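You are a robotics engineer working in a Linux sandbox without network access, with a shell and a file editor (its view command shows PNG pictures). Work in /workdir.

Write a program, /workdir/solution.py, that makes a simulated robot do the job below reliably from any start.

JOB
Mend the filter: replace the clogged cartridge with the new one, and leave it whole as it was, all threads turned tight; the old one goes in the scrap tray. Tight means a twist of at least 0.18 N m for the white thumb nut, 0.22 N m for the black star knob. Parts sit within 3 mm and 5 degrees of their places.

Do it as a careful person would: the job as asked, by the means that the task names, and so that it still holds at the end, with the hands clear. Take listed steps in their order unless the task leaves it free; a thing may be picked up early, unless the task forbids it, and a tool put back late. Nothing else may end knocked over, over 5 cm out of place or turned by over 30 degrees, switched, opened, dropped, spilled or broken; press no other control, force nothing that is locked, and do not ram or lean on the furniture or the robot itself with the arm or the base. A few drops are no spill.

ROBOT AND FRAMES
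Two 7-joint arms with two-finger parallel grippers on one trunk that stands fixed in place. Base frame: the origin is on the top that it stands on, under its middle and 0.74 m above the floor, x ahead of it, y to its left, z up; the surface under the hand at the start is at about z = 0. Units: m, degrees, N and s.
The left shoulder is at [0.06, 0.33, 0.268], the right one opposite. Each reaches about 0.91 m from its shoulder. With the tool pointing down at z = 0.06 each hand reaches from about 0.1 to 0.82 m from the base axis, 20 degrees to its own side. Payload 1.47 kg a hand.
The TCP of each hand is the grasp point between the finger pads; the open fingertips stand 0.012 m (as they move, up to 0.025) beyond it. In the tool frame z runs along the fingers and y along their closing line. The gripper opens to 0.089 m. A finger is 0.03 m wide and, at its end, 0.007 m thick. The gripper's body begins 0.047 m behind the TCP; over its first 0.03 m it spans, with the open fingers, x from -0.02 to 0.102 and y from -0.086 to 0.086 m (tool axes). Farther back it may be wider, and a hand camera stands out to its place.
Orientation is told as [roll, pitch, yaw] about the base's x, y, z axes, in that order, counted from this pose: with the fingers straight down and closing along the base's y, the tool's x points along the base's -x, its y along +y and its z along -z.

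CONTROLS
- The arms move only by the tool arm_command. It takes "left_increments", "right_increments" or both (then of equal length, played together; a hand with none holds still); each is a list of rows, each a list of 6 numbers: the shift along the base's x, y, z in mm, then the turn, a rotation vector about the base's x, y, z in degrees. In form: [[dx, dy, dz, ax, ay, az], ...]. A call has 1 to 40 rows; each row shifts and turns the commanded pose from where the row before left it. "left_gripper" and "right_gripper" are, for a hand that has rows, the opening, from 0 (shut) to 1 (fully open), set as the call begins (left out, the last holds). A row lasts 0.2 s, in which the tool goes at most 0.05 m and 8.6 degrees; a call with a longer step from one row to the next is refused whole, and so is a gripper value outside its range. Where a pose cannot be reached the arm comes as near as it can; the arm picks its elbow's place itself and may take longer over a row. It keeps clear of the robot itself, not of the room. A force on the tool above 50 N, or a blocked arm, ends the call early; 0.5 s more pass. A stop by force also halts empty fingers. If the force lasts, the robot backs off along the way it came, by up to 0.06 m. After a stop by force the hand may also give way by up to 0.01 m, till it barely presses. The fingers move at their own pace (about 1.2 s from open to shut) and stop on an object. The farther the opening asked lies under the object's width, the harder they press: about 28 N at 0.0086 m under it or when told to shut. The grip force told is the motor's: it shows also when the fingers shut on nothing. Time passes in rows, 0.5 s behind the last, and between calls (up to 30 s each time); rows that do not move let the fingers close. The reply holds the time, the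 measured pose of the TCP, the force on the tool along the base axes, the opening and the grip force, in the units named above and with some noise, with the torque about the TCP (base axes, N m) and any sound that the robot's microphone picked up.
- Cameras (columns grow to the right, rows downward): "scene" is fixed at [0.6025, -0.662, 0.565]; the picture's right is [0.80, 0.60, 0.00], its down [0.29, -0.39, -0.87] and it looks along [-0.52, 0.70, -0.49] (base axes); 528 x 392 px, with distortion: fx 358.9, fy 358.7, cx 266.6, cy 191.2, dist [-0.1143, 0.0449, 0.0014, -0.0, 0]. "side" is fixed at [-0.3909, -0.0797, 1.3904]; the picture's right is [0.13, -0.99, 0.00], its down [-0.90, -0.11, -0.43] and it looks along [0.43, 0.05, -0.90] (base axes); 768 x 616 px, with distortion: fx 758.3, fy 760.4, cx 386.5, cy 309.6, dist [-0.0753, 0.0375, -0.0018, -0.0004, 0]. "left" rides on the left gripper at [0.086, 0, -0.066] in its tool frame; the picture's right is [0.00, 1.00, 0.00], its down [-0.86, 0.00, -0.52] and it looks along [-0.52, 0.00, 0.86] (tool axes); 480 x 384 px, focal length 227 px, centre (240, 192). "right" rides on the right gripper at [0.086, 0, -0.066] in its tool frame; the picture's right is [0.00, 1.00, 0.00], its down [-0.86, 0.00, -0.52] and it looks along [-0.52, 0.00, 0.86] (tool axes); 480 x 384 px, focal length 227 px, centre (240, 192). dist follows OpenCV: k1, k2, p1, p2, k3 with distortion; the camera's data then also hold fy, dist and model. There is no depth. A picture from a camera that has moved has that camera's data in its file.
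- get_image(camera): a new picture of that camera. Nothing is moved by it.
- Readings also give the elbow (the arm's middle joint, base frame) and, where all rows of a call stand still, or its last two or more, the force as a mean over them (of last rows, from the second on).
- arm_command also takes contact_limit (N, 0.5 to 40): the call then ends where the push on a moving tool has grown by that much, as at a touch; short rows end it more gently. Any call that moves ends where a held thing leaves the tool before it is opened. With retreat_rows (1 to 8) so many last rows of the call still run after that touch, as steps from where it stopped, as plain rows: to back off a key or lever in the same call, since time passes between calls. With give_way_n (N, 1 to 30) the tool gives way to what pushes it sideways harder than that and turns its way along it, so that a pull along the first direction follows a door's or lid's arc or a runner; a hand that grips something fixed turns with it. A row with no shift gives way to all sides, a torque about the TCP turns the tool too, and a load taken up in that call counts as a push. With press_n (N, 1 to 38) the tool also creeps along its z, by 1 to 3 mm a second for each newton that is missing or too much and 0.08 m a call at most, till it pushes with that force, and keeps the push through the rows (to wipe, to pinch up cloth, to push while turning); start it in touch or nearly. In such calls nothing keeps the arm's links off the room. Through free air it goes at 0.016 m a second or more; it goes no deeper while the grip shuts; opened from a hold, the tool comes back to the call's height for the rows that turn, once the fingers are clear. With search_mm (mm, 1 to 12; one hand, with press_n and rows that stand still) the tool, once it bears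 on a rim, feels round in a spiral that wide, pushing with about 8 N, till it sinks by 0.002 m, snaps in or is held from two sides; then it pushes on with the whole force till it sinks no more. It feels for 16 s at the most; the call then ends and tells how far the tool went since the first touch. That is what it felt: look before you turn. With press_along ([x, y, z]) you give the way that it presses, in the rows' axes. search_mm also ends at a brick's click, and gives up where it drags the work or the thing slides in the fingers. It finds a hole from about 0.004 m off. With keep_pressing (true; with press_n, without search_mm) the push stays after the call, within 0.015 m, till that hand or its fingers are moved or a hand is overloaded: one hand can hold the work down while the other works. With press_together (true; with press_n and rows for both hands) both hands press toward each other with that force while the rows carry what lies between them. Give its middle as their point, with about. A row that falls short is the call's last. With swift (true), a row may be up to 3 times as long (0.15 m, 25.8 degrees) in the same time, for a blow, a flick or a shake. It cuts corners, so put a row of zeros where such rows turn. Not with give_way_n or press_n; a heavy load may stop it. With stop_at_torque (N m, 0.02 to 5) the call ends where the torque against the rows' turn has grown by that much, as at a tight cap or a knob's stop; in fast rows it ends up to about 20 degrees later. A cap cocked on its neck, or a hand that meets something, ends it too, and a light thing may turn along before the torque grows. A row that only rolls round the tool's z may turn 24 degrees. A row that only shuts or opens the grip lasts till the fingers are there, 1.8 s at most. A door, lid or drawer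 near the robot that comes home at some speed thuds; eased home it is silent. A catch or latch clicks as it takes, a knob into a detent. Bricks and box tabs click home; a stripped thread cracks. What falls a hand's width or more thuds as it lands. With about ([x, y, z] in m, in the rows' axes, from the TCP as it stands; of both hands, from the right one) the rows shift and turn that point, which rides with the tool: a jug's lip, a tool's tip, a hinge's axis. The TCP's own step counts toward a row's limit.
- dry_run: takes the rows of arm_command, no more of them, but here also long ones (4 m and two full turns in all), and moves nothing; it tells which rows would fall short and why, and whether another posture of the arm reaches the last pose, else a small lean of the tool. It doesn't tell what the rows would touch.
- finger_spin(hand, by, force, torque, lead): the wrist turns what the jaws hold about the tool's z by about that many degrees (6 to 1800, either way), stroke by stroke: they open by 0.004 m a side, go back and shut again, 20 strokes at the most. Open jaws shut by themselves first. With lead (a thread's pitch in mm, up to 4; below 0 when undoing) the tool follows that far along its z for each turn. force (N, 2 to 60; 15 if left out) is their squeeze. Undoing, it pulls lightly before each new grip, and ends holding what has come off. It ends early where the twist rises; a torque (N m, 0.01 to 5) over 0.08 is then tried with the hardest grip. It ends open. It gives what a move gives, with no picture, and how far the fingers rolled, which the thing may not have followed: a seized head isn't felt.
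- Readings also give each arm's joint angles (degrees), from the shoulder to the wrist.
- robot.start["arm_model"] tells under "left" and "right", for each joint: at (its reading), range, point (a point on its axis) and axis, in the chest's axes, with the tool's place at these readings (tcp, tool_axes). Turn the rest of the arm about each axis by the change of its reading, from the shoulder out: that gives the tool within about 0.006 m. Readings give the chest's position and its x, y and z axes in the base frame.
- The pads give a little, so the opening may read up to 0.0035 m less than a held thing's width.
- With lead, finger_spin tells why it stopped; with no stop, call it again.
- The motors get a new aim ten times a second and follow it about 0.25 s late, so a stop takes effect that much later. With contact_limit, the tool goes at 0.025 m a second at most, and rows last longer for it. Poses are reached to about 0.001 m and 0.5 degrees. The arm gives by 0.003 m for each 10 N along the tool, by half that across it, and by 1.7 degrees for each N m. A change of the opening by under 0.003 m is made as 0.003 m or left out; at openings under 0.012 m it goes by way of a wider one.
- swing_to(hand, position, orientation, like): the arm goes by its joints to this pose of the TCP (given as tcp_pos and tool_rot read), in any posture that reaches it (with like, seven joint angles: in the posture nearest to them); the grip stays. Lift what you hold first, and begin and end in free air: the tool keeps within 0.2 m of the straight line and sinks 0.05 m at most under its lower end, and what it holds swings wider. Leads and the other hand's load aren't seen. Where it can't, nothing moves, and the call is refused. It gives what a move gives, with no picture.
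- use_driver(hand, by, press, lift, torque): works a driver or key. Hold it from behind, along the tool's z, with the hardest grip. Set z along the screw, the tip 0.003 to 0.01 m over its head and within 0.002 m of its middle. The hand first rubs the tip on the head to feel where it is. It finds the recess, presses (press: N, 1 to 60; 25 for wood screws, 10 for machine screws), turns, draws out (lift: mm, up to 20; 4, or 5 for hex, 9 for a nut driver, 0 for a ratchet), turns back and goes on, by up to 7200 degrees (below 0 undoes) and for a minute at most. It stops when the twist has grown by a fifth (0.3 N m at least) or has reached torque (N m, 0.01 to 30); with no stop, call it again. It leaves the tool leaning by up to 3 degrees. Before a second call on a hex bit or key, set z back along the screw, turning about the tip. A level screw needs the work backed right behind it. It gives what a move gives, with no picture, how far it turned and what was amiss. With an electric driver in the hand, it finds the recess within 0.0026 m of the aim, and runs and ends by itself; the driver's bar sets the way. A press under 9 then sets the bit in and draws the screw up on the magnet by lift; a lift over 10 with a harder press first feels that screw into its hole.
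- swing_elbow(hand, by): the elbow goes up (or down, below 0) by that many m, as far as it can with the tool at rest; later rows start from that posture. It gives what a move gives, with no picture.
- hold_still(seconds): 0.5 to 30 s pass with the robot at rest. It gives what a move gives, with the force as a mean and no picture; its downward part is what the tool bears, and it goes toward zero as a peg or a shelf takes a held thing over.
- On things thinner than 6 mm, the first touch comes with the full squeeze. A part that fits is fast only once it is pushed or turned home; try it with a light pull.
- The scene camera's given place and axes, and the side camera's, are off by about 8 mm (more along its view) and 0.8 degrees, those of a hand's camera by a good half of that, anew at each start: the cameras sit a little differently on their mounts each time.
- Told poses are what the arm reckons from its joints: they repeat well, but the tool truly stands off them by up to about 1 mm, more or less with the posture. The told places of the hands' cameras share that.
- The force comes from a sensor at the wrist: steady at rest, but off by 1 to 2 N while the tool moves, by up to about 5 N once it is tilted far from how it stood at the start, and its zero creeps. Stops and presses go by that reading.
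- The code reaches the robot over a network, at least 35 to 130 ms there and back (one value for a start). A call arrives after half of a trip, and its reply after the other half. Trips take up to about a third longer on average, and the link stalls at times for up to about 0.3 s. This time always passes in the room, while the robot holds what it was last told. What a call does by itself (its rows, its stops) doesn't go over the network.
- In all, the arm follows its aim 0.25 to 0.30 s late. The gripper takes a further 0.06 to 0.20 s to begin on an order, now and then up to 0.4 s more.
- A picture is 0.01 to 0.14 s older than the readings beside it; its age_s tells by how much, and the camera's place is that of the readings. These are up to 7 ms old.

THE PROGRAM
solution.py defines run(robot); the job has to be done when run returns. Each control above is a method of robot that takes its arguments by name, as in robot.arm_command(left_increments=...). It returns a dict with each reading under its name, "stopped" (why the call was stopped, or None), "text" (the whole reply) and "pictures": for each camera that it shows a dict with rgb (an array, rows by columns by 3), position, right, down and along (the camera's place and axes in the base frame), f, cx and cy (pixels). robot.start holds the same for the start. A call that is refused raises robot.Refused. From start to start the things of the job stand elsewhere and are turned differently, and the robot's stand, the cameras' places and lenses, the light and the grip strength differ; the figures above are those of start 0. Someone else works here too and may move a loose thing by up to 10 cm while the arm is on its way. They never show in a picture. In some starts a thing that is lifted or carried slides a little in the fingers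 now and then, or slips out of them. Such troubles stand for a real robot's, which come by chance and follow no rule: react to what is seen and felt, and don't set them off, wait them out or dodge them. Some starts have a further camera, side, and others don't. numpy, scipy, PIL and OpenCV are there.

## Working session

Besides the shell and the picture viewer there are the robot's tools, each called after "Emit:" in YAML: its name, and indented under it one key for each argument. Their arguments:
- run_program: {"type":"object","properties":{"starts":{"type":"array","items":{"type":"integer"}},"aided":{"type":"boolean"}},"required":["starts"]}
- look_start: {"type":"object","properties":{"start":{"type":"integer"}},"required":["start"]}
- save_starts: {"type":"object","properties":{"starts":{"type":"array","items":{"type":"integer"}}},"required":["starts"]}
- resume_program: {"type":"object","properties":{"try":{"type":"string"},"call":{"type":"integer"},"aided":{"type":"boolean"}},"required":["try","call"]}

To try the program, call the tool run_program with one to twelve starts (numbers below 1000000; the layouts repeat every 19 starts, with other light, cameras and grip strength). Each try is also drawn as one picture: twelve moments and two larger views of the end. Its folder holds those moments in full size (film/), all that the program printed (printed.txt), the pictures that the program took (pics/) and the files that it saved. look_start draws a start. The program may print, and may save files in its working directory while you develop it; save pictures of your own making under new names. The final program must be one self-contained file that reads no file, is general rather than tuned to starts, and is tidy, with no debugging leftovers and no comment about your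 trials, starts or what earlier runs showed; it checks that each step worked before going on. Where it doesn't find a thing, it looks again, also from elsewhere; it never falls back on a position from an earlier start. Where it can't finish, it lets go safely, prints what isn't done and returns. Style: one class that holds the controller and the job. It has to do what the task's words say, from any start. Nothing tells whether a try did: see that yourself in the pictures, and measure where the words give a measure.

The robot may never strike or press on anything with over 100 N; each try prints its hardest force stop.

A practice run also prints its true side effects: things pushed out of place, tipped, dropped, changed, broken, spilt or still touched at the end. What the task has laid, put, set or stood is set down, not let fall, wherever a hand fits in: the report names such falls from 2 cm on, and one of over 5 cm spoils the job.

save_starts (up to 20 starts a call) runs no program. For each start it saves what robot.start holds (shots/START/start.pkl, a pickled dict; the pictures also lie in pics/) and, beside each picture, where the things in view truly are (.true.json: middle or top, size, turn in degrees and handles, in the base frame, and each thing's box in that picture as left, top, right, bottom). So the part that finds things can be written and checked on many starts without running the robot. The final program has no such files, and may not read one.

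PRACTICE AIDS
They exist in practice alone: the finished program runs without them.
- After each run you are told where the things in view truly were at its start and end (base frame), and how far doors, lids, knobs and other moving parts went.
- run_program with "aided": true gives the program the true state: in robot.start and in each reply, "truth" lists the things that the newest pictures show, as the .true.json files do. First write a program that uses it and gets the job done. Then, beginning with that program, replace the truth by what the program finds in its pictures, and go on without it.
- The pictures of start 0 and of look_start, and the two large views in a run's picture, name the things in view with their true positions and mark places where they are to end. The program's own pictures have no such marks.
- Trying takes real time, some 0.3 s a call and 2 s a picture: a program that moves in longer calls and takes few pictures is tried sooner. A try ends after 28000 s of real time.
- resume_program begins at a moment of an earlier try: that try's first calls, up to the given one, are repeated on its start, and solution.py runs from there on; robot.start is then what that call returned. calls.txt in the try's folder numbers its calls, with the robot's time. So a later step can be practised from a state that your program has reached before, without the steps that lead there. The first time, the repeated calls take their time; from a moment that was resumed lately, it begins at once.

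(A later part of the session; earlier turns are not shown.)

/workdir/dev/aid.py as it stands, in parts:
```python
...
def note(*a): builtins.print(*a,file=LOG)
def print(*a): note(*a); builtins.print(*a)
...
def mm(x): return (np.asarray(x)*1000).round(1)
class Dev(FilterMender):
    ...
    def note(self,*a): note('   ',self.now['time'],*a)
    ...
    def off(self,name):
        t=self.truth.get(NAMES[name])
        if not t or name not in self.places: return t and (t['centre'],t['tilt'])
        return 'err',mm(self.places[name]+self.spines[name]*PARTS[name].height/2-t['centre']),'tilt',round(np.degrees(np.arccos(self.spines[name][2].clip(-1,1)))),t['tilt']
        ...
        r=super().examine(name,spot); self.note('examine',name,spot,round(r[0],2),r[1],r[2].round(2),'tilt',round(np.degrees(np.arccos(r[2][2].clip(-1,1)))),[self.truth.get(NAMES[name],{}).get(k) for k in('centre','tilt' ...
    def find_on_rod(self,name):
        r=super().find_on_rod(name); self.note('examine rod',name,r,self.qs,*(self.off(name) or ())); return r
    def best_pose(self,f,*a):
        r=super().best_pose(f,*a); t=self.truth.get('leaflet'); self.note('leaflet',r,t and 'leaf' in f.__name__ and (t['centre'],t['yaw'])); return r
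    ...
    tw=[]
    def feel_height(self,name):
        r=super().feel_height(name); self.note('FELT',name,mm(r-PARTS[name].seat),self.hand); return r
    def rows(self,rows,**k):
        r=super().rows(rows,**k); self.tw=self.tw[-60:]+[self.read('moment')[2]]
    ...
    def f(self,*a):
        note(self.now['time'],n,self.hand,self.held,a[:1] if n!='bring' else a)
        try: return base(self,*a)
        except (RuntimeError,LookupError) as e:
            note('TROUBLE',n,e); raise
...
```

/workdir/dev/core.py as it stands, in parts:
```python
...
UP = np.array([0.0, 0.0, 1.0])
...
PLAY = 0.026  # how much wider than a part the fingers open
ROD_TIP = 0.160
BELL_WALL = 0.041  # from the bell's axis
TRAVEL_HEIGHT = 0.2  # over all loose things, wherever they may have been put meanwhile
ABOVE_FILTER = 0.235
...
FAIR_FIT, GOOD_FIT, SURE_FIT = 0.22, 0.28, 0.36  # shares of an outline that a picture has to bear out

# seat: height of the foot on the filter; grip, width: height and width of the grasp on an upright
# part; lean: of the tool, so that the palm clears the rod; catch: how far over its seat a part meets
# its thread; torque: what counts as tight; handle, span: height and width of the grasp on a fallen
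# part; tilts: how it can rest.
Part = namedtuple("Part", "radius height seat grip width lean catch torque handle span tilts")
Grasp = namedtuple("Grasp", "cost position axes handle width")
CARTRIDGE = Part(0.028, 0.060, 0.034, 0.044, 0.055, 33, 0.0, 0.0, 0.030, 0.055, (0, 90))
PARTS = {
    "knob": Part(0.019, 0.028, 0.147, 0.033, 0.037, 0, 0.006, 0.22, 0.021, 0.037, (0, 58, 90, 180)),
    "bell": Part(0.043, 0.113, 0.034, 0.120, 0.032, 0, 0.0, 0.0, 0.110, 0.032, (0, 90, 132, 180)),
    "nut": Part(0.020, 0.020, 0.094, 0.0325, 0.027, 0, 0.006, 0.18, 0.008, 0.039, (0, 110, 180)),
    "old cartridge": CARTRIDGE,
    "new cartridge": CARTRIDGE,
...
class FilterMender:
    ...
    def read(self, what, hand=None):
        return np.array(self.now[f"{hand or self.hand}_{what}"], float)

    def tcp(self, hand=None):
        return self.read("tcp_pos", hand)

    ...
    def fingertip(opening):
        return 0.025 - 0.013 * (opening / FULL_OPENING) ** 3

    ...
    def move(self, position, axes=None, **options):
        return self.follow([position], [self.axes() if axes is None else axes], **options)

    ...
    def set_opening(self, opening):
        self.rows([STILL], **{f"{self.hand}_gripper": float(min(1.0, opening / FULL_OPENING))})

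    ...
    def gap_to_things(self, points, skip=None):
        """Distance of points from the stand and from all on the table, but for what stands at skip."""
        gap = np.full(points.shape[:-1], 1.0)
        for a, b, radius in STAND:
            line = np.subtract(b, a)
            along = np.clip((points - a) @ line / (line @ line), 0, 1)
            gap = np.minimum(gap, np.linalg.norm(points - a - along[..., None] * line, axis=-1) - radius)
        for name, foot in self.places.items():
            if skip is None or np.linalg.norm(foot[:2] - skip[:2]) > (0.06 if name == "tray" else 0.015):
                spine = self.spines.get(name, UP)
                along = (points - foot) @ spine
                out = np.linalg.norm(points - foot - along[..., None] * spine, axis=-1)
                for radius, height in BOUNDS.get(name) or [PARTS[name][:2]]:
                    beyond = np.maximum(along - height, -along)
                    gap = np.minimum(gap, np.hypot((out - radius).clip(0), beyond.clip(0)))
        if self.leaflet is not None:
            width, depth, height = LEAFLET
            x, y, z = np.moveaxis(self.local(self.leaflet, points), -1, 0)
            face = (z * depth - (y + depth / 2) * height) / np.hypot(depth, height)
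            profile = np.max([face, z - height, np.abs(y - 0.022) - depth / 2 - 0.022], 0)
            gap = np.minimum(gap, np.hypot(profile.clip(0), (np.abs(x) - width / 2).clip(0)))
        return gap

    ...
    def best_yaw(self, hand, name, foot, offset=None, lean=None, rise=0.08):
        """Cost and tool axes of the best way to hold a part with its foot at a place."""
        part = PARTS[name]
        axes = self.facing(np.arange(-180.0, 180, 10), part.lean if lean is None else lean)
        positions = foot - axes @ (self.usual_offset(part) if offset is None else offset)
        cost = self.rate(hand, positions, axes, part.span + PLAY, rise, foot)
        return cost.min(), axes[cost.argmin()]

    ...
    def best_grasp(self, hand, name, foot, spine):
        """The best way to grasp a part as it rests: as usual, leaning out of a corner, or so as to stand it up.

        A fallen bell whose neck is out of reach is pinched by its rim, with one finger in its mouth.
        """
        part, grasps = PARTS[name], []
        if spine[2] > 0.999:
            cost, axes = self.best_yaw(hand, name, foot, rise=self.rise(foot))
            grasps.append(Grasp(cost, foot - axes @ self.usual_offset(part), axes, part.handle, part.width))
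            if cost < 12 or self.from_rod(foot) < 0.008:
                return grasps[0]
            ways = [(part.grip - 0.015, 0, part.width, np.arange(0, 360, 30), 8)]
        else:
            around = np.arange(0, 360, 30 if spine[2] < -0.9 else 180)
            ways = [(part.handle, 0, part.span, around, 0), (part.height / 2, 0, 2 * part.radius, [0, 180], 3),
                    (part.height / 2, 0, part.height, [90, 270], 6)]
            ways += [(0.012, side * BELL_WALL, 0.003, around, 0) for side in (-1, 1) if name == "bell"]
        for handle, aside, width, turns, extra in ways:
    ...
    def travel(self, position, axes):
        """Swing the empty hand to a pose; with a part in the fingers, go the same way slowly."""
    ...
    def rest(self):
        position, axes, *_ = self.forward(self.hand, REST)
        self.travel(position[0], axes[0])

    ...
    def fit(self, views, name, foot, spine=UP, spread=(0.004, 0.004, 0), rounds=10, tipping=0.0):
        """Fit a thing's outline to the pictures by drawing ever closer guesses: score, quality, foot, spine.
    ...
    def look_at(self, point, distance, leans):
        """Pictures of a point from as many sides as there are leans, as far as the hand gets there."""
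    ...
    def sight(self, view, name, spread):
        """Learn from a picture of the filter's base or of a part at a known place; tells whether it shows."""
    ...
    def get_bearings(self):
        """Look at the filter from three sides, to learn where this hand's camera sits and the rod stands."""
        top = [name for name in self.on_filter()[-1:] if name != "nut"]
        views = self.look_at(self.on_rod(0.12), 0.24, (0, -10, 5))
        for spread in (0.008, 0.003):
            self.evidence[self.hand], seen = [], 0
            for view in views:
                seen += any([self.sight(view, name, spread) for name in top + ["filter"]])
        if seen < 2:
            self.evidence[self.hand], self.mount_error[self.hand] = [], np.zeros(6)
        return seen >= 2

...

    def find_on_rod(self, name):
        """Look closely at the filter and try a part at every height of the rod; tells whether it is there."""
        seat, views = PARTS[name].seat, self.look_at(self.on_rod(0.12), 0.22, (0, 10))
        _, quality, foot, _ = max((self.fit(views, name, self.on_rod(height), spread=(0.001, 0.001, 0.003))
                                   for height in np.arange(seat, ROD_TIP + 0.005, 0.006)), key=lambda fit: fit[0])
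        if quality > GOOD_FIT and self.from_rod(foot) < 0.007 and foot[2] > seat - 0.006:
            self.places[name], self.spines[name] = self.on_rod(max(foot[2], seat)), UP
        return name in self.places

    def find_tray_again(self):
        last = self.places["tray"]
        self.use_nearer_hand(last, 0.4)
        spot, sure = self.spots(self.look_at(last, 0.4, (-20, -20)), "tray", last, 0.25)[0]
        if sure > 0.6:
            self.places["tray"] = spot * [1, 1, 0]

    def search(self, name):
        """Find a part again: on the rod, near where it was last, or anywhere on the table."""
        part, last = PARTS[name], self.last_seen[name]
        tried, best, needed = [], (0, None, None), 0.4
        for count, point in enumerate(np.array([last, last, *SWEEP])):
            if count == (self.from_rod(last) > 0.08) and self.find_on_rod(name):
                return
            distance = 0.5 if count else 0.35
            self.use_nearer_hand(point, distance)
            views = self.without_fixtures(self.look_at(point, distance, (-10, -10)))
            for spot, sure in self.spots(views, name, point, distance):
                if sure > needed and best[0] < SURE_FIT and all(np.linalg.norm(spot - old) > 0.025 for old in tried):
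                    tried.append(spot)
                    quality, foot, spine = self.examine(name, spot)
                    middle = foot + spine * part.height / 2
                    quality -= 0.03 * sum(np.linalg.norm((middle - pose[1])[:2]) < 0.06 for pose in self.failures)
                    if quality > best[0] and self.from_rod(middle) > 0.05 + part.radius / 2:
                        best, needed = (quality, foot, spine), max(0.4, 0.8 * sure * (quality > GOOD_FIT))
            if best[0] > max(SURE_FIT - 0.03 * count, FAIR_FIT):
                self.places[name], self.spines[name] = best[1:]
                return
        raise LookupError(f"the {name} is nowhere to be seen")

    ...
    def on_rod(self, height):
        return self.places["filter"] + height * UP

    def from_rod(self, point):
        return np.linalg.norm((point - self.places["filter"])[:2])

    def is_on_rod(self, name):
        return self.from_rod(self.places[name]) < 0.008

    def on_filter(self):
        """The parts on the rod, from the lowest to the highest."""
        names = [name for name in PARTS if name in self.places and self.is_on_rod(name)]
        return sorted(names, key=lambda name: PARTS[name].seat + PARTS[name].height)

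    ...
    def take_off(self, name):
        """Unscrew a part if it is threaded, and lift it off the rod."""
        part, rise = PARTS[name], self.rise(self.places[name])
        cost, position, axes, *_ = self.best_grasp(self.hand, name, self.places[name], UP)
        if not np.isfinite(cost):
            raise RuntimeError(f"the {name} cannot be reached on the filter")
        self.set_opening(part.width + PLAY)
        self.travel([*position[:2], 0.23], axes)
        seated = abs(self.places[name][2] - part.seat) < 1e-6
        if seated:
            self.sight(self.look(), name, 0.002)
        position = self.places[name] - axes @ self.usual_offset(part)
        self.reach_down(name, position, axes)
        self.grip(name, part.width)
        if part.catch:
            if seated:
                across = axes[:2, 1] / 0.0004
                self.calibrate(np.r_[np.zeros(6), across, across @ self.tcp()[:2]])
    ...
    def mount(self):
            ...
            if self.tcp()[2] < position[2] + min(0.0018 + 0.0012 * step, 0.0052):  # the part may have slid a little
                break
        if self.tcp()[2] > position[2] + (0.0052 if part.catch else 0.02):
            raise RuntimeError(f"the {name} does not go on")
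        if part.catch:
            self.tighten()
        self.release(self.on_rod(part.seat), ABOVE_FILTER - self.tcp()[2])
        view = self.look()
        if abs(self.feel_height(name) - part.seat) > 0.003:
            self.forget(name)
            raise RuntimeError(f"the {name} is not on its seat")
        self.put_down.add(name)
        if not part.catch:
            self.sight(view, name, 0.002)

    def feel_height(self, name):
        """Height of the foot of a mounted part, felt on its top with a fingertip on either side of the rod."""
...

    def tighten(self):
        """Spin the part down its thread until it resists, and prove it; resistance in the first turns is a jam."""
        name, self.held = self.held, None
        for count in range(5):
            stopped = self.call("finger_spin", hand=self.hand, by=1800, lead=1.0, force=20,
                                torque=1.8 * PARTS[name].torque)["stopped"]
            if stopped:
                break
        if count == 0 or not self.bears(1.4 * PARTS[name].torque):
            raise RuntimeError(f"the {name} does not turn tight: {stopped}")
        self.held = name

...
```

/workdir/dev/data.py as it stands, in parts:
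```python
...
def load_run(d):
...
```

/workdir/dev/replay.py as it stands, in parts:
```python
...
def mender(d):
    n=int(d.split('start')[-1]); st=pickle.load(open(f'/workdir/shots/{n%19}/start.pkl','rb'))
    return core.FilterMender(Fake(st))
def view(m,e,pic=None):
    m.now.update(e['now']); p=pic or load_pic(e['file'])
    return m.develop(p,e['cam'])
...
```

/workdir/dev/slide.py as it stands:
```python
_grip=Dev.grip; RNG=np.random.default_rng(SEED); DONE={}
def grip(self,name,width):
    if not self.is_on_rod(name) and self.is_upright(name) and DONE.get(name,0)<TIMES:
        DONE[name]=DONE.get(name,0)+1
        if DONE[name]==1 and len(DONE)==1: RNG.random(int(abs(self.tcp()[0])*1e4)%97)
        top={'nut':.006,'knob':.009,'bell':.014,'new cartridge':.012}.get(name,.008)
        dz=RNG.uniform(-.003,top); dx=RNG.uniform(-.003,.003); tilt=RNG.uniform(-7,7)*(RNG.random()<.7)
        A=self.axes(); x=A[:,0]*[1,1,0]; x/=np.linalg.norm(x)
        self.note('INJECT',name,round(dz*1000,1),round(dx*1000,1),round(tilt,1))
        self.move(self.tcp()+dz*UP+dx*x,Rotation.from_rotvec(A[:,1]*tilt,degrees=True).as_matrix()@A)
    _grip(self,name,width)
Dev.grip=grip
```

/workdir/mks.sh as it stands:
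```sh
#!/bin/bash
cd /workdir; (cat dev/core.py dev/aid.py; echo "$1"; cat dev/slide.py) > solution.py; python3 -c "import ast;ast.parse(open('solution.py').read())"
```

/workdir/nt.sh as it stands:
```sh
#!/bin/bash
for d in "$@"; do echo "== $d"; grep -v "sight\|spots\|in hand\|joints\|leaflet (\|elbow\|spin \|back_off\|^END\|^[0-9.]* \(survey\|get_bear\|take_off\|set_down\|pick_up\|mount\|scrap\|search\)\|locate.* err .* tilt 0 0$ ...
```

Emit:
run_program:
  starts: [8,3,9,4]
  aided: true

```text
start 8: the program ran to its end; ended at 937 s after 334 calls; force stops 0; side effects: none; picture: runs/053_start8/film.png
truly, at the start (base frame, m): cartridge middle [0.265, -0.12, 0.03], turned -121.0 degrees; clear filter bell middle [0.22, 0.02, 0.091], turned -90.0 degrees; white thumb nut middle [0.22, 0.02, 0.104], turned -90.0 degrees; black star knob middle [0.22, 0.02, 0.161], turned -90.0 degrees; clogged cartridge middle [0.22, 0.02, 0.064], turned -90.0 degrees; filter scrap top [0.24, 0.355, 0.004], turned -90.0 degrees; leaflet middle [0.493, -0.199, 0.133], turned -104.0 degrees; scrap tray middle [0.24, 0.355, 0.015], turned -90.0 degrees
truly, at the end (base frame, m): cartridge middle [0.215, 0.025, 0.076], turned -119.0 degrees; clear filter bell middle [0.469, 0.143, 0.057], turned -46.0 degrees; white thumb nut middle [0.37, 0.069, 0.01], turned 22.0 degrees; black star knob middle [0.345, 0.169, 0.014], turned 120.0 degrees; clogged cartridge middle [0.243, 0.357, 0.034], turned -50.0 degrees; filter scrap top [0.24, 0.355, 0.004], turned -90.0 degrees
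Stopped: the new cartridge is nowhere to be seen. Not done: new cartridge to the filter, nut to the filter, bell to the filter, knob to the filter

start 3: the program ran to its end; ended at 1200 s after 319 calls; force stops 0; side effects: none; picture: runs/053_start3/film.png
truly, at the start (base frame, m): cartridge middle [0.182, -0.316, 0.03], turned 140.0 degrees; clear filter bell middle [0.22, -0.03, 0.091], turned -90.0 degrees; white thumb nut middle [0.22, -0.03, 0.104], turned -90.0 degrees; black star knob middle [0.22, -0.03, 0.161], turned -90.0 degrees; clogged cartridge middle [0.22, -0.03, 0.064], turned -90.0 degrees; filter scrap top [0.24, 0.305, 0.004], turned -90.0 degrees; leaflet middle [0.462, -0.34, 0.133], turned -108.0 degrees; scrap tray middle [0.24, 0.305, 0.015], turned -90.0 degrees
truly, at the end (base frame, m): cartridge middle [0.221, -0.03, 0.064], turned -161.0 degrees; clear filter bell middle [0.221, -0.03, 0.091], turned -46.0 degrees; white thumb nut middle [0.22, -0.03, 0.104], turned 108.0 degrees; black star knob middle [0.22, -0.03, 0.161], turned 94.0 degrees; clogged cartridge middle [0.245, 0.298, 0.034], turned -30.0 degrees; filter scrap top [0.24, 0.305, 0.004], turned -90.0 degrees

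start 9: the program ran to its end; ended at 1218 s after 316 calls; force stops 0; side effects: none; picture: runs/053_start9/film.png
truly, at the start (base frame, m): cartridge middle [0.336, -0.159, 0.03], turned 90.0 degrees; clear filter bell middle [0.247, -0.078, 0.091], turned -45.0 degrees; white thumb nut middle [0.247, -0.078, 0.104], turned -45.0 degrees; black star knob middle [0.247, -0.078, 0.161], turned -45.0 degrees; clogged cartridge middle [0.247, -0.078, 0.064], turned -45.0 degrees; filter scrap top [0.025, 0.173, 0.004], turned -45.0 degrees; leaflet middle [0.489, 0.025, 0.133], turned -37.0 degrees
truly, at the end (base frame, m): cartridge middle [0.247, -0.078, 0.064], turned 21.0 degrees; clear filter bell middle [0.247, -0.079, 0.091], turned -46.0 degrees; white thumb nut middle [0.247, -0.078, 0.104], turned 105.0 degrees; black star knob middle [0.247, -0.078, 0.161], turned 112.0 degrees; clogged cartridge middle [0.022, 0.169, 0.034], turned -115.0 degrees; filter scrap top [0.025, 0.173, 0.004], turned -45.0 degrees

start 4: the program ran to its end; ended at 1226 s after 319 calls; force stops 0; side effects: none; picture: runs/053_start4/film.png
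truly, at the start (base frame, m): cartridge middle [0.248, 0.069, 0.03], turned 3.0 degrees; clear filter bell middle [0.177, -0.064, 0.091], turned 135.0 degrees; white thumb nut middle [0.177, -0.064, 0.104], turned 135.0 degrees; black star knob middle [0.177, -0.064, 0.161], turned 135.0 degrees; clogged cartridge middle [0.177, -0.064, 0.064], turned 135.0 degrees; filter scrap top [0.4, -0.315, 0.004], turned 135.0 degrees; scrap tray middle [0.4, -0.315, 0.015], turned 135.0 degrees
truly, at the end (base frame, m): cartridge middle [0.177, -0.064, 0.064], turned 13.0 degrees; clear filter bell middle [0.176, -0.064, 0.091], turned 134.0 degrees; white thumb nut middle [0.177, -0.064, 0.104], turned 106.0 degrees; black star knob middle [0.177, -0.064, 0.161], turned -91.0 degrees; clogged cartridge middle [0.402, -0.311, 0.034], turned -125.0 degrees; filter scrap top [0.4, -0.315, 0.004], turned 135.0 degrees
```

```bash
cd /workdir && grep -h FELT runs/053_*/notes.txt; W=175 ./nt.sh runs/053_start8 | grep -v "STOPPED stopped in row 3\|PROOF\|LONG PLAN" | sed 's/stopped in row 3 (.* hand): it sank.*; the commanded pose is now the measured one//; s/ \+/ /g' | cut -c1-170 | head -40
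```

```text
    649.7 FELT new cartridge 0.1 right
    882.5 FELT nut 0.0 right
    938.3 FELT bell -0.0 right
    1194.8 FELT knob 0.1 right
    668.4 FELT new cartridge 0.4 left
    928.1 FELT nut 0.3 left
    993.9 FELT bell 0.4 left
    1220.3 FELT knob 0.7 left
    650.5 FELT new cartridge 13.3 left
    679.9 FELT new cartridge 0.3 left
    905.0 FELT nut 0.1 right
    967.2 FELT bell 0.5 right
    1213.2 FELT knob 0.5 right
== runs/053_start8
 254.1 SLID before knob [-1.1 -0.5 5. ] 0
 261.1 SLID after knob [-1.5 0.4 4.1] 0
 299.7 SLID after bell [-1.2 0.1 3.4] 1
 595.2 INJECT new cartridge 6.7 1.3 4.7
 599.2 SLID before new cartridge [-3. -0.2 6.4] 0
 605.2 SLID after new cartridge [-4. -0.3 6.6] 4
 620.9 SEARCHED new cartridge [0.2194 0.0211 0.
 628.0 SEARCHED new cartridge [0.2189 0.0209 0.
 635.7 SEARCHED new cartridge [0.2176 0.0204 0.
 650.5 FELT new cartridge 13.3 left
TROUBLE mount the new cartridge is not on its seat
 656.7 examine rod new cartridge False [0.11, 0.11, 0.11, 0.11] [0.215, 0.025, 0.076] 2
 674.6 examine new cartridge [0.0777 0.259 0.03 ] 0.14 [0.0669 0.2585 0.0424] [ 0.52 0.82 -0.26] tilt 105 [[0.215, 0.025, 0.076], 2]
 694.4 examine new cartridge [0.4323 0.112 0.03 ] 0.19 [0.4564 0.1309 0.0066] [0. 0. 1.] tilt 0 [[0.215, 0.025, 0.076], 2]
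 708.0 examine new cartridge [ 0.1032 -0.2779 0.03 ] 0.1 [ 0.1069 -0.3316 0.0329] [-0.42 0.81 -0.41] tilt 114 [[0.215, 0.025, 0.076], 2]
 728.7 examine new cartridge [ 0.0769 -0.2748 0.03 ] 0.21 [ 0.0424 -0.2595 0.0481] [ 0.76 -0.65 0. ] tilt 90 [[0.215, 0.025, 0.076], 2]
 750.6 examine new cartridge [ 0.1781 -0.0493 0.03 ] 0.26 [0.2532 0.0189 0.0872] [-0.82 0.09 -0.56] tilt 124 [[0.215, 0.025, 0.076], 2]
 774.7 examine new cartridge [0.2719 0.0839 0.03 ] 0.21 [ 0.2537 0.0646 -0.0025] [0. 0. 1.] tilt 0 [[0.215, 0.025, 0.076], 2]
 793.7 examine new cartridge [-0.0033 -0.3209 0.03 ] 0.0 [-0.0228 -0.3435 0.0009] [ 0. -0. 1.] tilt 0 [[0.215, 0.025, 0.076], 2]
 807.2 examine new cartridge [0.1044 0.2829 0.03 ] 0.15 [0.0596 0.2595 0.0417] [ 0.61 0.75 -0.25] tilt 105 [[0.215, 0.025, 0.076], 2]
 843.4 examine new cartridge [-0.0286 0.357 0.03 ] 0.17 [0.0024 0.3554 0.021 ] [ 0.51 -0.85 -0.16] tilt 99 [[0.215, 0.025, 0.076], 2]
 867.0 examine new cartridge [ 0.1146 -0.357 0.03 ] 0.0 [ 0.1027 -0.3837 -0.0035] [0. 0. 1.] tilt 0 [[0.215, 0.025, 0.076], 2]
 894.6 examine new cartridge [0.1694 0.078 0.03 ] 0.26 [0.2211 0.0737 0.0257] [ 0.68 -0.73 0. ] tilt 90 [[0.215, 0.025, 0.076], 2]
 924.6 examine new cartridge [ 0.2902 -0.0291 0.03 ] 0.23 [ 0.2795 -0.0298 0.0111] [-1. 0.01 0. ] tilt 90 [[0.215, 0.025, 0.076], 2]
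TROUBLE search the new cartridge is nowhere to be seen
Stopped: the new cartridge is nowhere to be seen. Not done: new cartridge to the filter, nut to the filter, bell to the filter, knob to the filter
```

```bash
cd /workdir && python3 - <<'EOF'
s=open('dev/core.py').read()
def rep(a,b,n=1):
    global s
    assert s.count(a)==n,(s.count(a),a)
    s=s.replace(a,b)
rep('''# seat: height of the foot on the filter; grip, width: height and width of the grasp on an upright
# part; lean: of the tool, so that the palm clears the rod; catch: how far over its seat a part meets
# its thread; torque: what counts as tight; handle, span: height and width of the grasp on a fallen
# part; tilts: how it can rest.
Part = namedtuple("Part", "radius height seat grip width lean catch torque handle span tilts")
''','''# seat: height of the foot on the filter; slack: play on the rod; grip, width: height and width of the grasp on
# an upright part; lean: of the tool, so that the palm clears the rod; catch: how far over its seat a part meets
# its thread; torque: what counts as tight; handle, span: height and width of the grasp on a fallen part;
# tilts: how it can rest.
Part = namedtuple("Part", "radius height seat slack grip width lean catch torque handle span tilts")
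''')
rep("Part(0.028, 0.060, 0.034, 0.044,","Part(0.028, 0.060, 0.034, 0.01, 0.044,")
rep("Part(0.019, 0.028, 0.147, 0.033,","Part(0.019, 0.028, 0.147, 0.0, 0.033,")
rep("Part(0.043, 0.113, 0.034, 0.120,","Part(0.043, 0.113, 0.034, 0.0, 0.120,")
rep("Part(0.020, 0.020, 0.094, 0.0325,","Part(0.020, 0.020, 0.094, 0.0, 0.0325,")
rep('''ROD_TIP = 0.160
''','''ROD_TIP = 0.160
ON_ROD = 0.015  # what stands this close to the rod's axis is on it
''')
rep("self.from_rod(foot) < 0.008","self.from_rod(foot) < ON_ROD",2)
rep("self.from_rod(self.places[name]) < 0.008","self.from_rod(self.places[name]) < ON_ROD")
rep("(0.06 if name == \"tray\" else 0.015)","(0.06 if name == \"tray\" else ON_ROD)")
a=s.index('        seat, views = PARTS[name].seat, self.look_at'); b=s.index('        return name in self.places\n')
s=s[:a]+'''        part, views = PARTS[name], self.look_at(self.on_rod(0.12), 0.22, (0, 10))
        spread = np.array([1, 1, 0]) * part.slack / 3 + [0.001, 0.001, 0.003]
        fits = [self.fit(views, name, self.on_rod(height), UP, spread, 12, 0.03 + 8 * part.slack)
                for height in np.arange(part.seat, ROD_TIP + 0.005, 0.006)]
        _, quality, foot, spine = max(fits, key=lambda fit: fit[0])
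        foot = foot + (spine - UP) * part.handle
        if quality > GOOD_FIT and self.from_rod(foot) < 0.007 + part.slack and foot[2] > part.seat - 0.006:
            centred = self.on_rod(max(foot[2], part.seat))
            self.places[name] = centred + (foot - centred).clip(-part.slack, part.slack) * [1, 1, 0]
            self.spines[name] = UP
'''+s[b:]
rep('''        seated = abs(self.places[name][2] - part.seat) < 1e-6
''','''        seated = self.is_seated(name)
''')
rep('''self.travel([*position[:2], 0.23], axes)''','''self.travel([*position[:2], ABOVE_FILTER], axes)''')
rep('''for name in self.on_filter()[-1:] if name != "nut"]''','''for name in self.on_filter()[-1:] if name != "nut" and self.is_seated(name)]''')
rep('''    def on_filter(self):
''','''    def is_seated(self, name):
        return np.allclose(self.places[name], self.on_rod(PARTS[name].seat))

    def on_filter(self):
''')
open('dev/core.py','w').write(s)
EOF
cat dev/replay.py; grep -l "examine rod" runs/*/notes.txt | wc -l;  grep -H "examine rod" runs/*/notes.txt | cut -c1-150 | awk '{print $1,$5,$6,$7}' | sort | uniq -c
```

```text
import sys,pickle,importlib,time; sys.path.insert(0,'/workdir/dev')
from data import *
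import core
from core import *
class Fake:
    Refused=KeyError
    def __init__(s,start): s.start=start
def mender(d):
    n=int(d.split('start')[-1]); st=pickle.load(open(f'/workdir/shots/{n%19}/start.pkl','rb'))
    return core.FilterMender(Fake(st))
def view(m,e,pic=None):
    m.now.update(e['now']); p=pic or load_pic(e['file'])
    return m.develop(p,e['cam'])
def truth(L):
    T={}
    for e in L:
        for k,t in e['T'].items(): T.setdefault(k,t)
    return T
def draw(m,v,name,foot,spine=UP,im=None,col=(0,255,0)):
    im=v['rgb'][...,::-1].copy() if im is None else im
    a=np.cross(spine,[1,0,0.01]); a/=np.linalg.norm(a); b=np.cross(spine,a); t=np.linspace(0,2*np.pi,40)[:,None]
    for lo,hi,r,c in SHAPES[name]:
        for z in (lo,hi):
            for p in m.project(v,foot+spine*z+r*(np.cos(t)*a+np.sin(t)*b)): cv2.circle(im,(int(round(p[0])),int(round(p[1]))),0,col,-1)
    return im
SURVEYS=sorted(glob.glob('/workdir/runs/02[567]_*'))
18
      1 runs/028_start3/notes.txt: bell [231.29 0.47]
      1 runs/029_start26/notes.txt: bell [25.33 0.18]
      1 runs/029_start26/notes.txt: bell [26.85 0.18]
      1 runs/029_start26/notes.txt: bell [28.5 0.19]
      1 runs/029_start26/notes.txt: bell [48.13 0.22]
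      1 runs/029_start26/notes.txt: bell [64.75 0.26]
      1 runs/029_start3/notes.txt: bell [34.08 0.2
      1 runs/029_start3/notes.txt: bell [36.23 0.2
      1 runs/029_start3/notes.txt: bell [41.49 0.21]
      1 runs/029_start3/notes.txt: bell [47.68 0.24]
      1 runs/029_start3/notes.txt: bell [49.79 0.23]
      1 runs/029_start3/notes.txt: bell [50.95 0.25]
      1 runs/029_start3/notes.txt: bell [54.44 0.25]
      1 runs/029_start3/notes.txt: bell [56.34 0.25]
      1 runs/029_start3/notes.txt: bell [58.78 0.25]
      1 runs/034_start38/notes.txt: knob [178.67 0.61]
      1 runs/036_start16/notes.txt: nut [90.22 0.31]
      1 runs/036_start3/notes.txt: bell [29.08 0.19]
      1 runs/046_start83/notes.txt: bell [216.99 0.43]
      1 runs/050_start93/notes.txt: bell [188.38 0.41]
      1 runs/052_start1/notes.txt: bell True [0.24,
      1 runs/052_start101/notes.txt: bell False [0.08,
      5 runs/052_start101/notes.txt: bell False [0.09,
      1 runs/052_start11/notes.txt: knob True [0.62,
      1 runs/052_start13/notes.txt: bell True [0.11,
      1 runs/052_start17/notes.txt: knob True [0.59,
      1 runs/052_start5/notes.txt: bell True [0.2,
      1 runs/052_start6/notes.txt: bell True [0.09,
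      1 runs/052_start8/notes.txt: knob True [0.6,
      2 runs/052_start8/notes.txt: knob True [0.61,
      1 runs/052_start9/notes.txt: knob True [0.58,
      1 runs/052_start9/notes.txt: new cartridge True
      1 runs/053_start8/notes.txt: new cartridge False
```

```bash
cd /workdir && cat dev/data.py | head -40; cat > dev/t_rod.py <<'EOF'
from replay import *
import re
NAMES={'knob':'black star knob','bell':'clear filter bell','nut':'white thumb nut','old cartridge':'clogged cartridge','new cartridge':'cartridge'}
k=int(sys.argv[1]); jobs=[]
for d in sorted(glob.glob('/workdir/runs/05[23]_*')+glob.glob('/workdir/runs/03[46]_*')+glob.glob('/workdir/runs/046_start83')):
    filt=None; L=None; seen=0
    for line in open(d+'/notes.txt'):
        g=re.search(r'sight .* \[ *(-?[\d.]+) +(-?[\d.]+) +0\. *\] \[',line)
        if g: filt=np.array([float(g[1]),float(g[2]),0])/1000
        if 'examine rod' in line and seen<2:
            seen+=1; jobs.append((d,float(line.split()[0]),filt))
for d,t,filt in jobs[k::2]:
    L=load_run(d); es=[e for e in L if e['now']['time']<=t+1e-6][-2:]
    m=mender(d); m.mount_error={h:np.array(v) for h,v in es[-1]['mount'].items()}
    views=[view(m,e) for e in es]; m.look_at=lambda *a:views; T=es[-1]['T']; out=[]
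    fit=m.fit
    for name in PARTS:
        m.places={'filter':filt}; log=[]
        m.fit=lambda *a:(log.append(fit(*a)),log[-1])[1]
        r=m.find_on_rod(name); best=max(log,key=lambda f:f[0]); t_=T.get(NAMES[name]); on=bool(t_) and np.linalg.norm(np.array(t_['centre'])[:2]-filt[:2])<.02
        s=f"{name[:5]}:{'ON' if on else 'no'}/{int(r)} {best[1]:.2f}"
        if r and on: s+=f" {((m.places[name]+UP*PARTS[name].height/2-t_['centre'])*1000).round().astype(int)} t{t_['tilt']}"
        out.append(s)
    print(d[-12:],t,' | '.join(out),flush=True)
EOF
export OMP_NUM_THREADS=1 OPENBLAS_NUM_THREADS=1; (python3 dev/t_rod.py 0 > /tmp/a.txt 2>&1 & python3 dev/t_rod.py 1 > /tmp/b.txt 2>&1; wait); cat /tmp/a.txt /tmp/b.txt
```

```text
import json,glob,os,cv2,numpy as np
np.set_printoptions(precision=4,suppress=True,linewidth=200)
NAMES={'knob':'black star knob','bell':'clear filter bell','nut':'white thumb nut','old cartridge':'clogged cartridge','new cartridge':'cartridge','tray':'scrap tray','leaflet':'leaflet'}
def load_pic(f):
    j=json.load(open(f[:-4]+'.json')); j['rgb']=cv2.imread(f)[...,::-1].copy(); j['file']=f
    return j
def load_run(d):
    L=[json.loads(l) for l in open(d+'/log.jsonl')]
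    files=sorted(f for f in glob.glob(d+'/pics/*.png') if not os.path.basename(f).startswith('000'))
    out=[];i=0
    for e in L:
        while not files[i].endswith('_%s.png'%e['cam']): i+=1
        e['file']=files[i]; i+=1
        e['T']={t['name']:t for t in e['truth'] or []}
        out.append(e)
    return out
def proj(pic,P):
    d=np.asarray(P,float)-pic['position']; z=d@pic['along']; x=d@pic['right']/z; y=d@pic['down']/z
    if 'dist' in pic:
        k1,k2=pic['dist'][:2]; r2=x*x+y*y; s=1+k1*r2+k2*r2*r2; x,y=x*s,y*s
    return np.stack([pic['f']*x+pic['cx'],pic.get('fy',pic['f'])*y+pic['cy']],-1),z
def shots(s):
    import pickle
    st=pickle.load(open(f'shots/{s}/start.pkl','rb')); T={}
    for f in glob.glob(f'shots/{s}/pics/*.true.json'):
        for t in json.load(open(f))['things']: T[t['name']]=t
    return st,T
/034_start38 1228.4 knob:ON/1 0.62 [-1  0  1] t0 | bell:ON/1 0.36 [0 0 1] t0 | nut:ON/0 0.22 | old c:no/0 0.14 | new c:ON/1 0.31 [-4  4  0] t0
s/036_start3 2166.3 knob:no/0 0.07 | bell:no/0 0.16 | nut:ON/1 0.29 [ 0 -1  0] t0 | old c:no/0 0.17 | new c:ON/1 0.42 [ 0 -1  0] t180
s/052_start1 950.3 knob:no/0 0.20 | bell:ON/1 0.46 [ 2 -3  0] t5 | nut:ON/0 0.20 | old c:no/0 0.14 | new c:ON/1 0.31 [0 0 1] t0
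052_start101 1050.9 knob:no/0 0.15 | bell:no/0 0.18 | nut:ON/1 0.33 [ 0 -1  1] t0 | old c:no/0 0.19 | new c:ON/1 0.50 [0 0 1] t0
/052_start13 970.7 knob:no/0 0.14 | bell:ON/1 0.49 [-3 -4  0] t6 | nut:ON/0 0.25 | old c:no/0 0.16 | new c:ON/1 0.29 [ 5 -3 54] t0
s/052_start5 981.0 knob:no/0 0.19 | bell:ON/1 0.47 [ 2 -1 -1] t3 | nut:ON/0 0.20 | old c:no/0 0.14 | new c:ON/1 0.32 [-3 -1  0] t0
s/052_start8 1108.7 knob:ON/1 0.62 [ 0 -1  0] t0 | bell:ON/1 0.34 [-1  3  0] t5 | nut:ON/0 0.22 | old c:no/0 0.14 | new c:ON/1 0.31 [-1  0  0] t0
s/052_start9 745.1 knob:no/0 0.07 | bell:no/0 0.20 | nut:no/0 0.30 | old c:no/0 0.23 | new c:ON/1 0.51 [ 0 -1  1] t0
s/053_start8 656.7 knob:no/0 0.19 | bell:no/0 0.19 | nut:no/1 0.30 | old c:no/0 0.25 | new c:ON/1 0.56 [ 0 -2  0] t2
Traceback (most recent call last):
  File "/workdir/dev/t_rod.py", line 13, in <module>
    L=load_run(d); es=[e for e in L if e['now']['time']<=t+1e-6][-2:]
  File "/workdir/dev/data.py", line 12, in load_run
    while not files[i].endswith('_%s.png'%e['cam']): i+=1
              ~~~~~^^^
IndexError: list index out of range
```

```bash
cd /workdir && python3 - <<'EOF'
s=open('dev/core.py').read()
def rep(a,b,n=1):
    global s
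    assert s.count(a)==n,(s.count(a),a)
    s=s.replace(a,b)
rep('''# seat: height of the foot on the filter; slack: play on the rod; grip, width: height and width of the grasp on
# an upright part; lean: of the tool, so that the palm clears the rod; catch: how far over its seat a part meets
# its thread; torque: what counts as tight; handle, span: height and width of the grasp on a fallen part;
# tilts: how it can rest.
Part = namedtuple("Part", "radius height seat slack grip width lean catch torque handle span tilts")
''','''# seat: height of the foot on the filter; grip, width: height and width of the grasp on an upright
# part; lean: of the tool, so that the palm clears the rod; catch: how far over its seat a part meets
# its thread; torque: what counts as tight; handle, span: height and width of the grasp on a fallen
# part; tilts: how it can rest.
Part = namedtuple("Part", "radius height seat grip width lean catch torque handle span tilts")
''')
rep("Part(0.028, 0.060, 0.034, 0.01, 0.044,","Part(0.028, 0.060, 0.034, 0.044,")
rep("Part(0.019, 0.028, 0.147, 0.0, 0.033,","Part(0.019, 0.028, 0.147, 0.033,")
rep("Part(0.043, 0.113, 0.034, 0.0, 0.120,","Part(0.043, 0.113, 0.034, 0.120,")
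rep("Part(0.020, 0.020, 0.094, 0.0, 0.0325,","Part(0.020, 0.020, 0.094, 0.0325,")
a=s.index('    def find_on_rod(self, name):'); b=s.index('    def find_tray_again(self):')
s=s[:a]+'''    def feel_on_rod(self, name):
        """Feel for a part's top, with a fingertip on either side of the rod; tells whether the part is there."""
        part = PARTS[name]
        seat, offset = self.on_rod(part.seat), (part.height + self.fingertip(part.width / 2)) * UP
        start, (_, axes) = self.on_rod(ROD_TIP + 0.02) + offset, self.best_yaw(self.hand, name, seat, offset, 0)
        self.set_opening(part.width / 2)
        self.travel(start, axes)
        for _ in range(2):  # a jolt can pass for a touch
            self.move(seat + offset - 0.005 * UP, axes, contact_limit=3)
        above = (self.tcp() - seat - offset)[2]
        self.move(start, axes)
        self.places[name], self.spines[name] = seat + above * (above > 0.003) * UP, UP
        if above < -0.003:
            del self.places[name]
        return name in self.places

'''+s[b:]
rep("and self.find_on_rod(name):","and self.feel_on_rod(name):")
a=s.index('        if abs(self.feel_height(name) - part.seat) > 0.003:'); b=s.index('    def tighten(self):')
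s=s[:a]+'''        if not (self.feel_on_rod(name) and self.is_seated(name)):
            raise RuntimeError(f"the {name} is not on its seat")
        self.put_down.add(name)
        if not part.catch:
            self.sight(view, name, 0.002)

'''+s[b:]
rep('''        self.travel([*position[:2], ABOVE_FILTER], axes)''','''        self.travel([*position[:2], max(ABOVE_FILTER, position[2] + 0.05)], axes)''')
open('dev/core.py','w').write(s)
s=open('dev/aid.py').read()
rep('''    def feel_height(self,name):
        r=super().feel_height(name); self.note('FELT',name,mm(r-PARTS[name].seat),self.hand); return r
''','''    def move(self,*a,**k):
        r=super().move(*a,**k); self.zs=getattr(self,'zs',[])[-2:]+[self.tcp()[2]]; return r
''')
rep('''    def find_on_rod(self,name):
        r=super().find_on_rod(name); self.note('examine rod',name,r,self.qs,*(self.off(name) or ())); return r
''','''    def feel_on_rod(self,name):
        r=super().feel_on_rod(name); p=PARTS[name]; self.note('FELT',name,r,mm(np.array(self.zs[:2])-p.seat-p.height-self.fingertip(p.width/2)),self.hand); return r
''')
open('dev/aid.py','w').write(s)
EOF
./mks.sh "SEED=1;TIMES=1"
```

```text
(no output)
```

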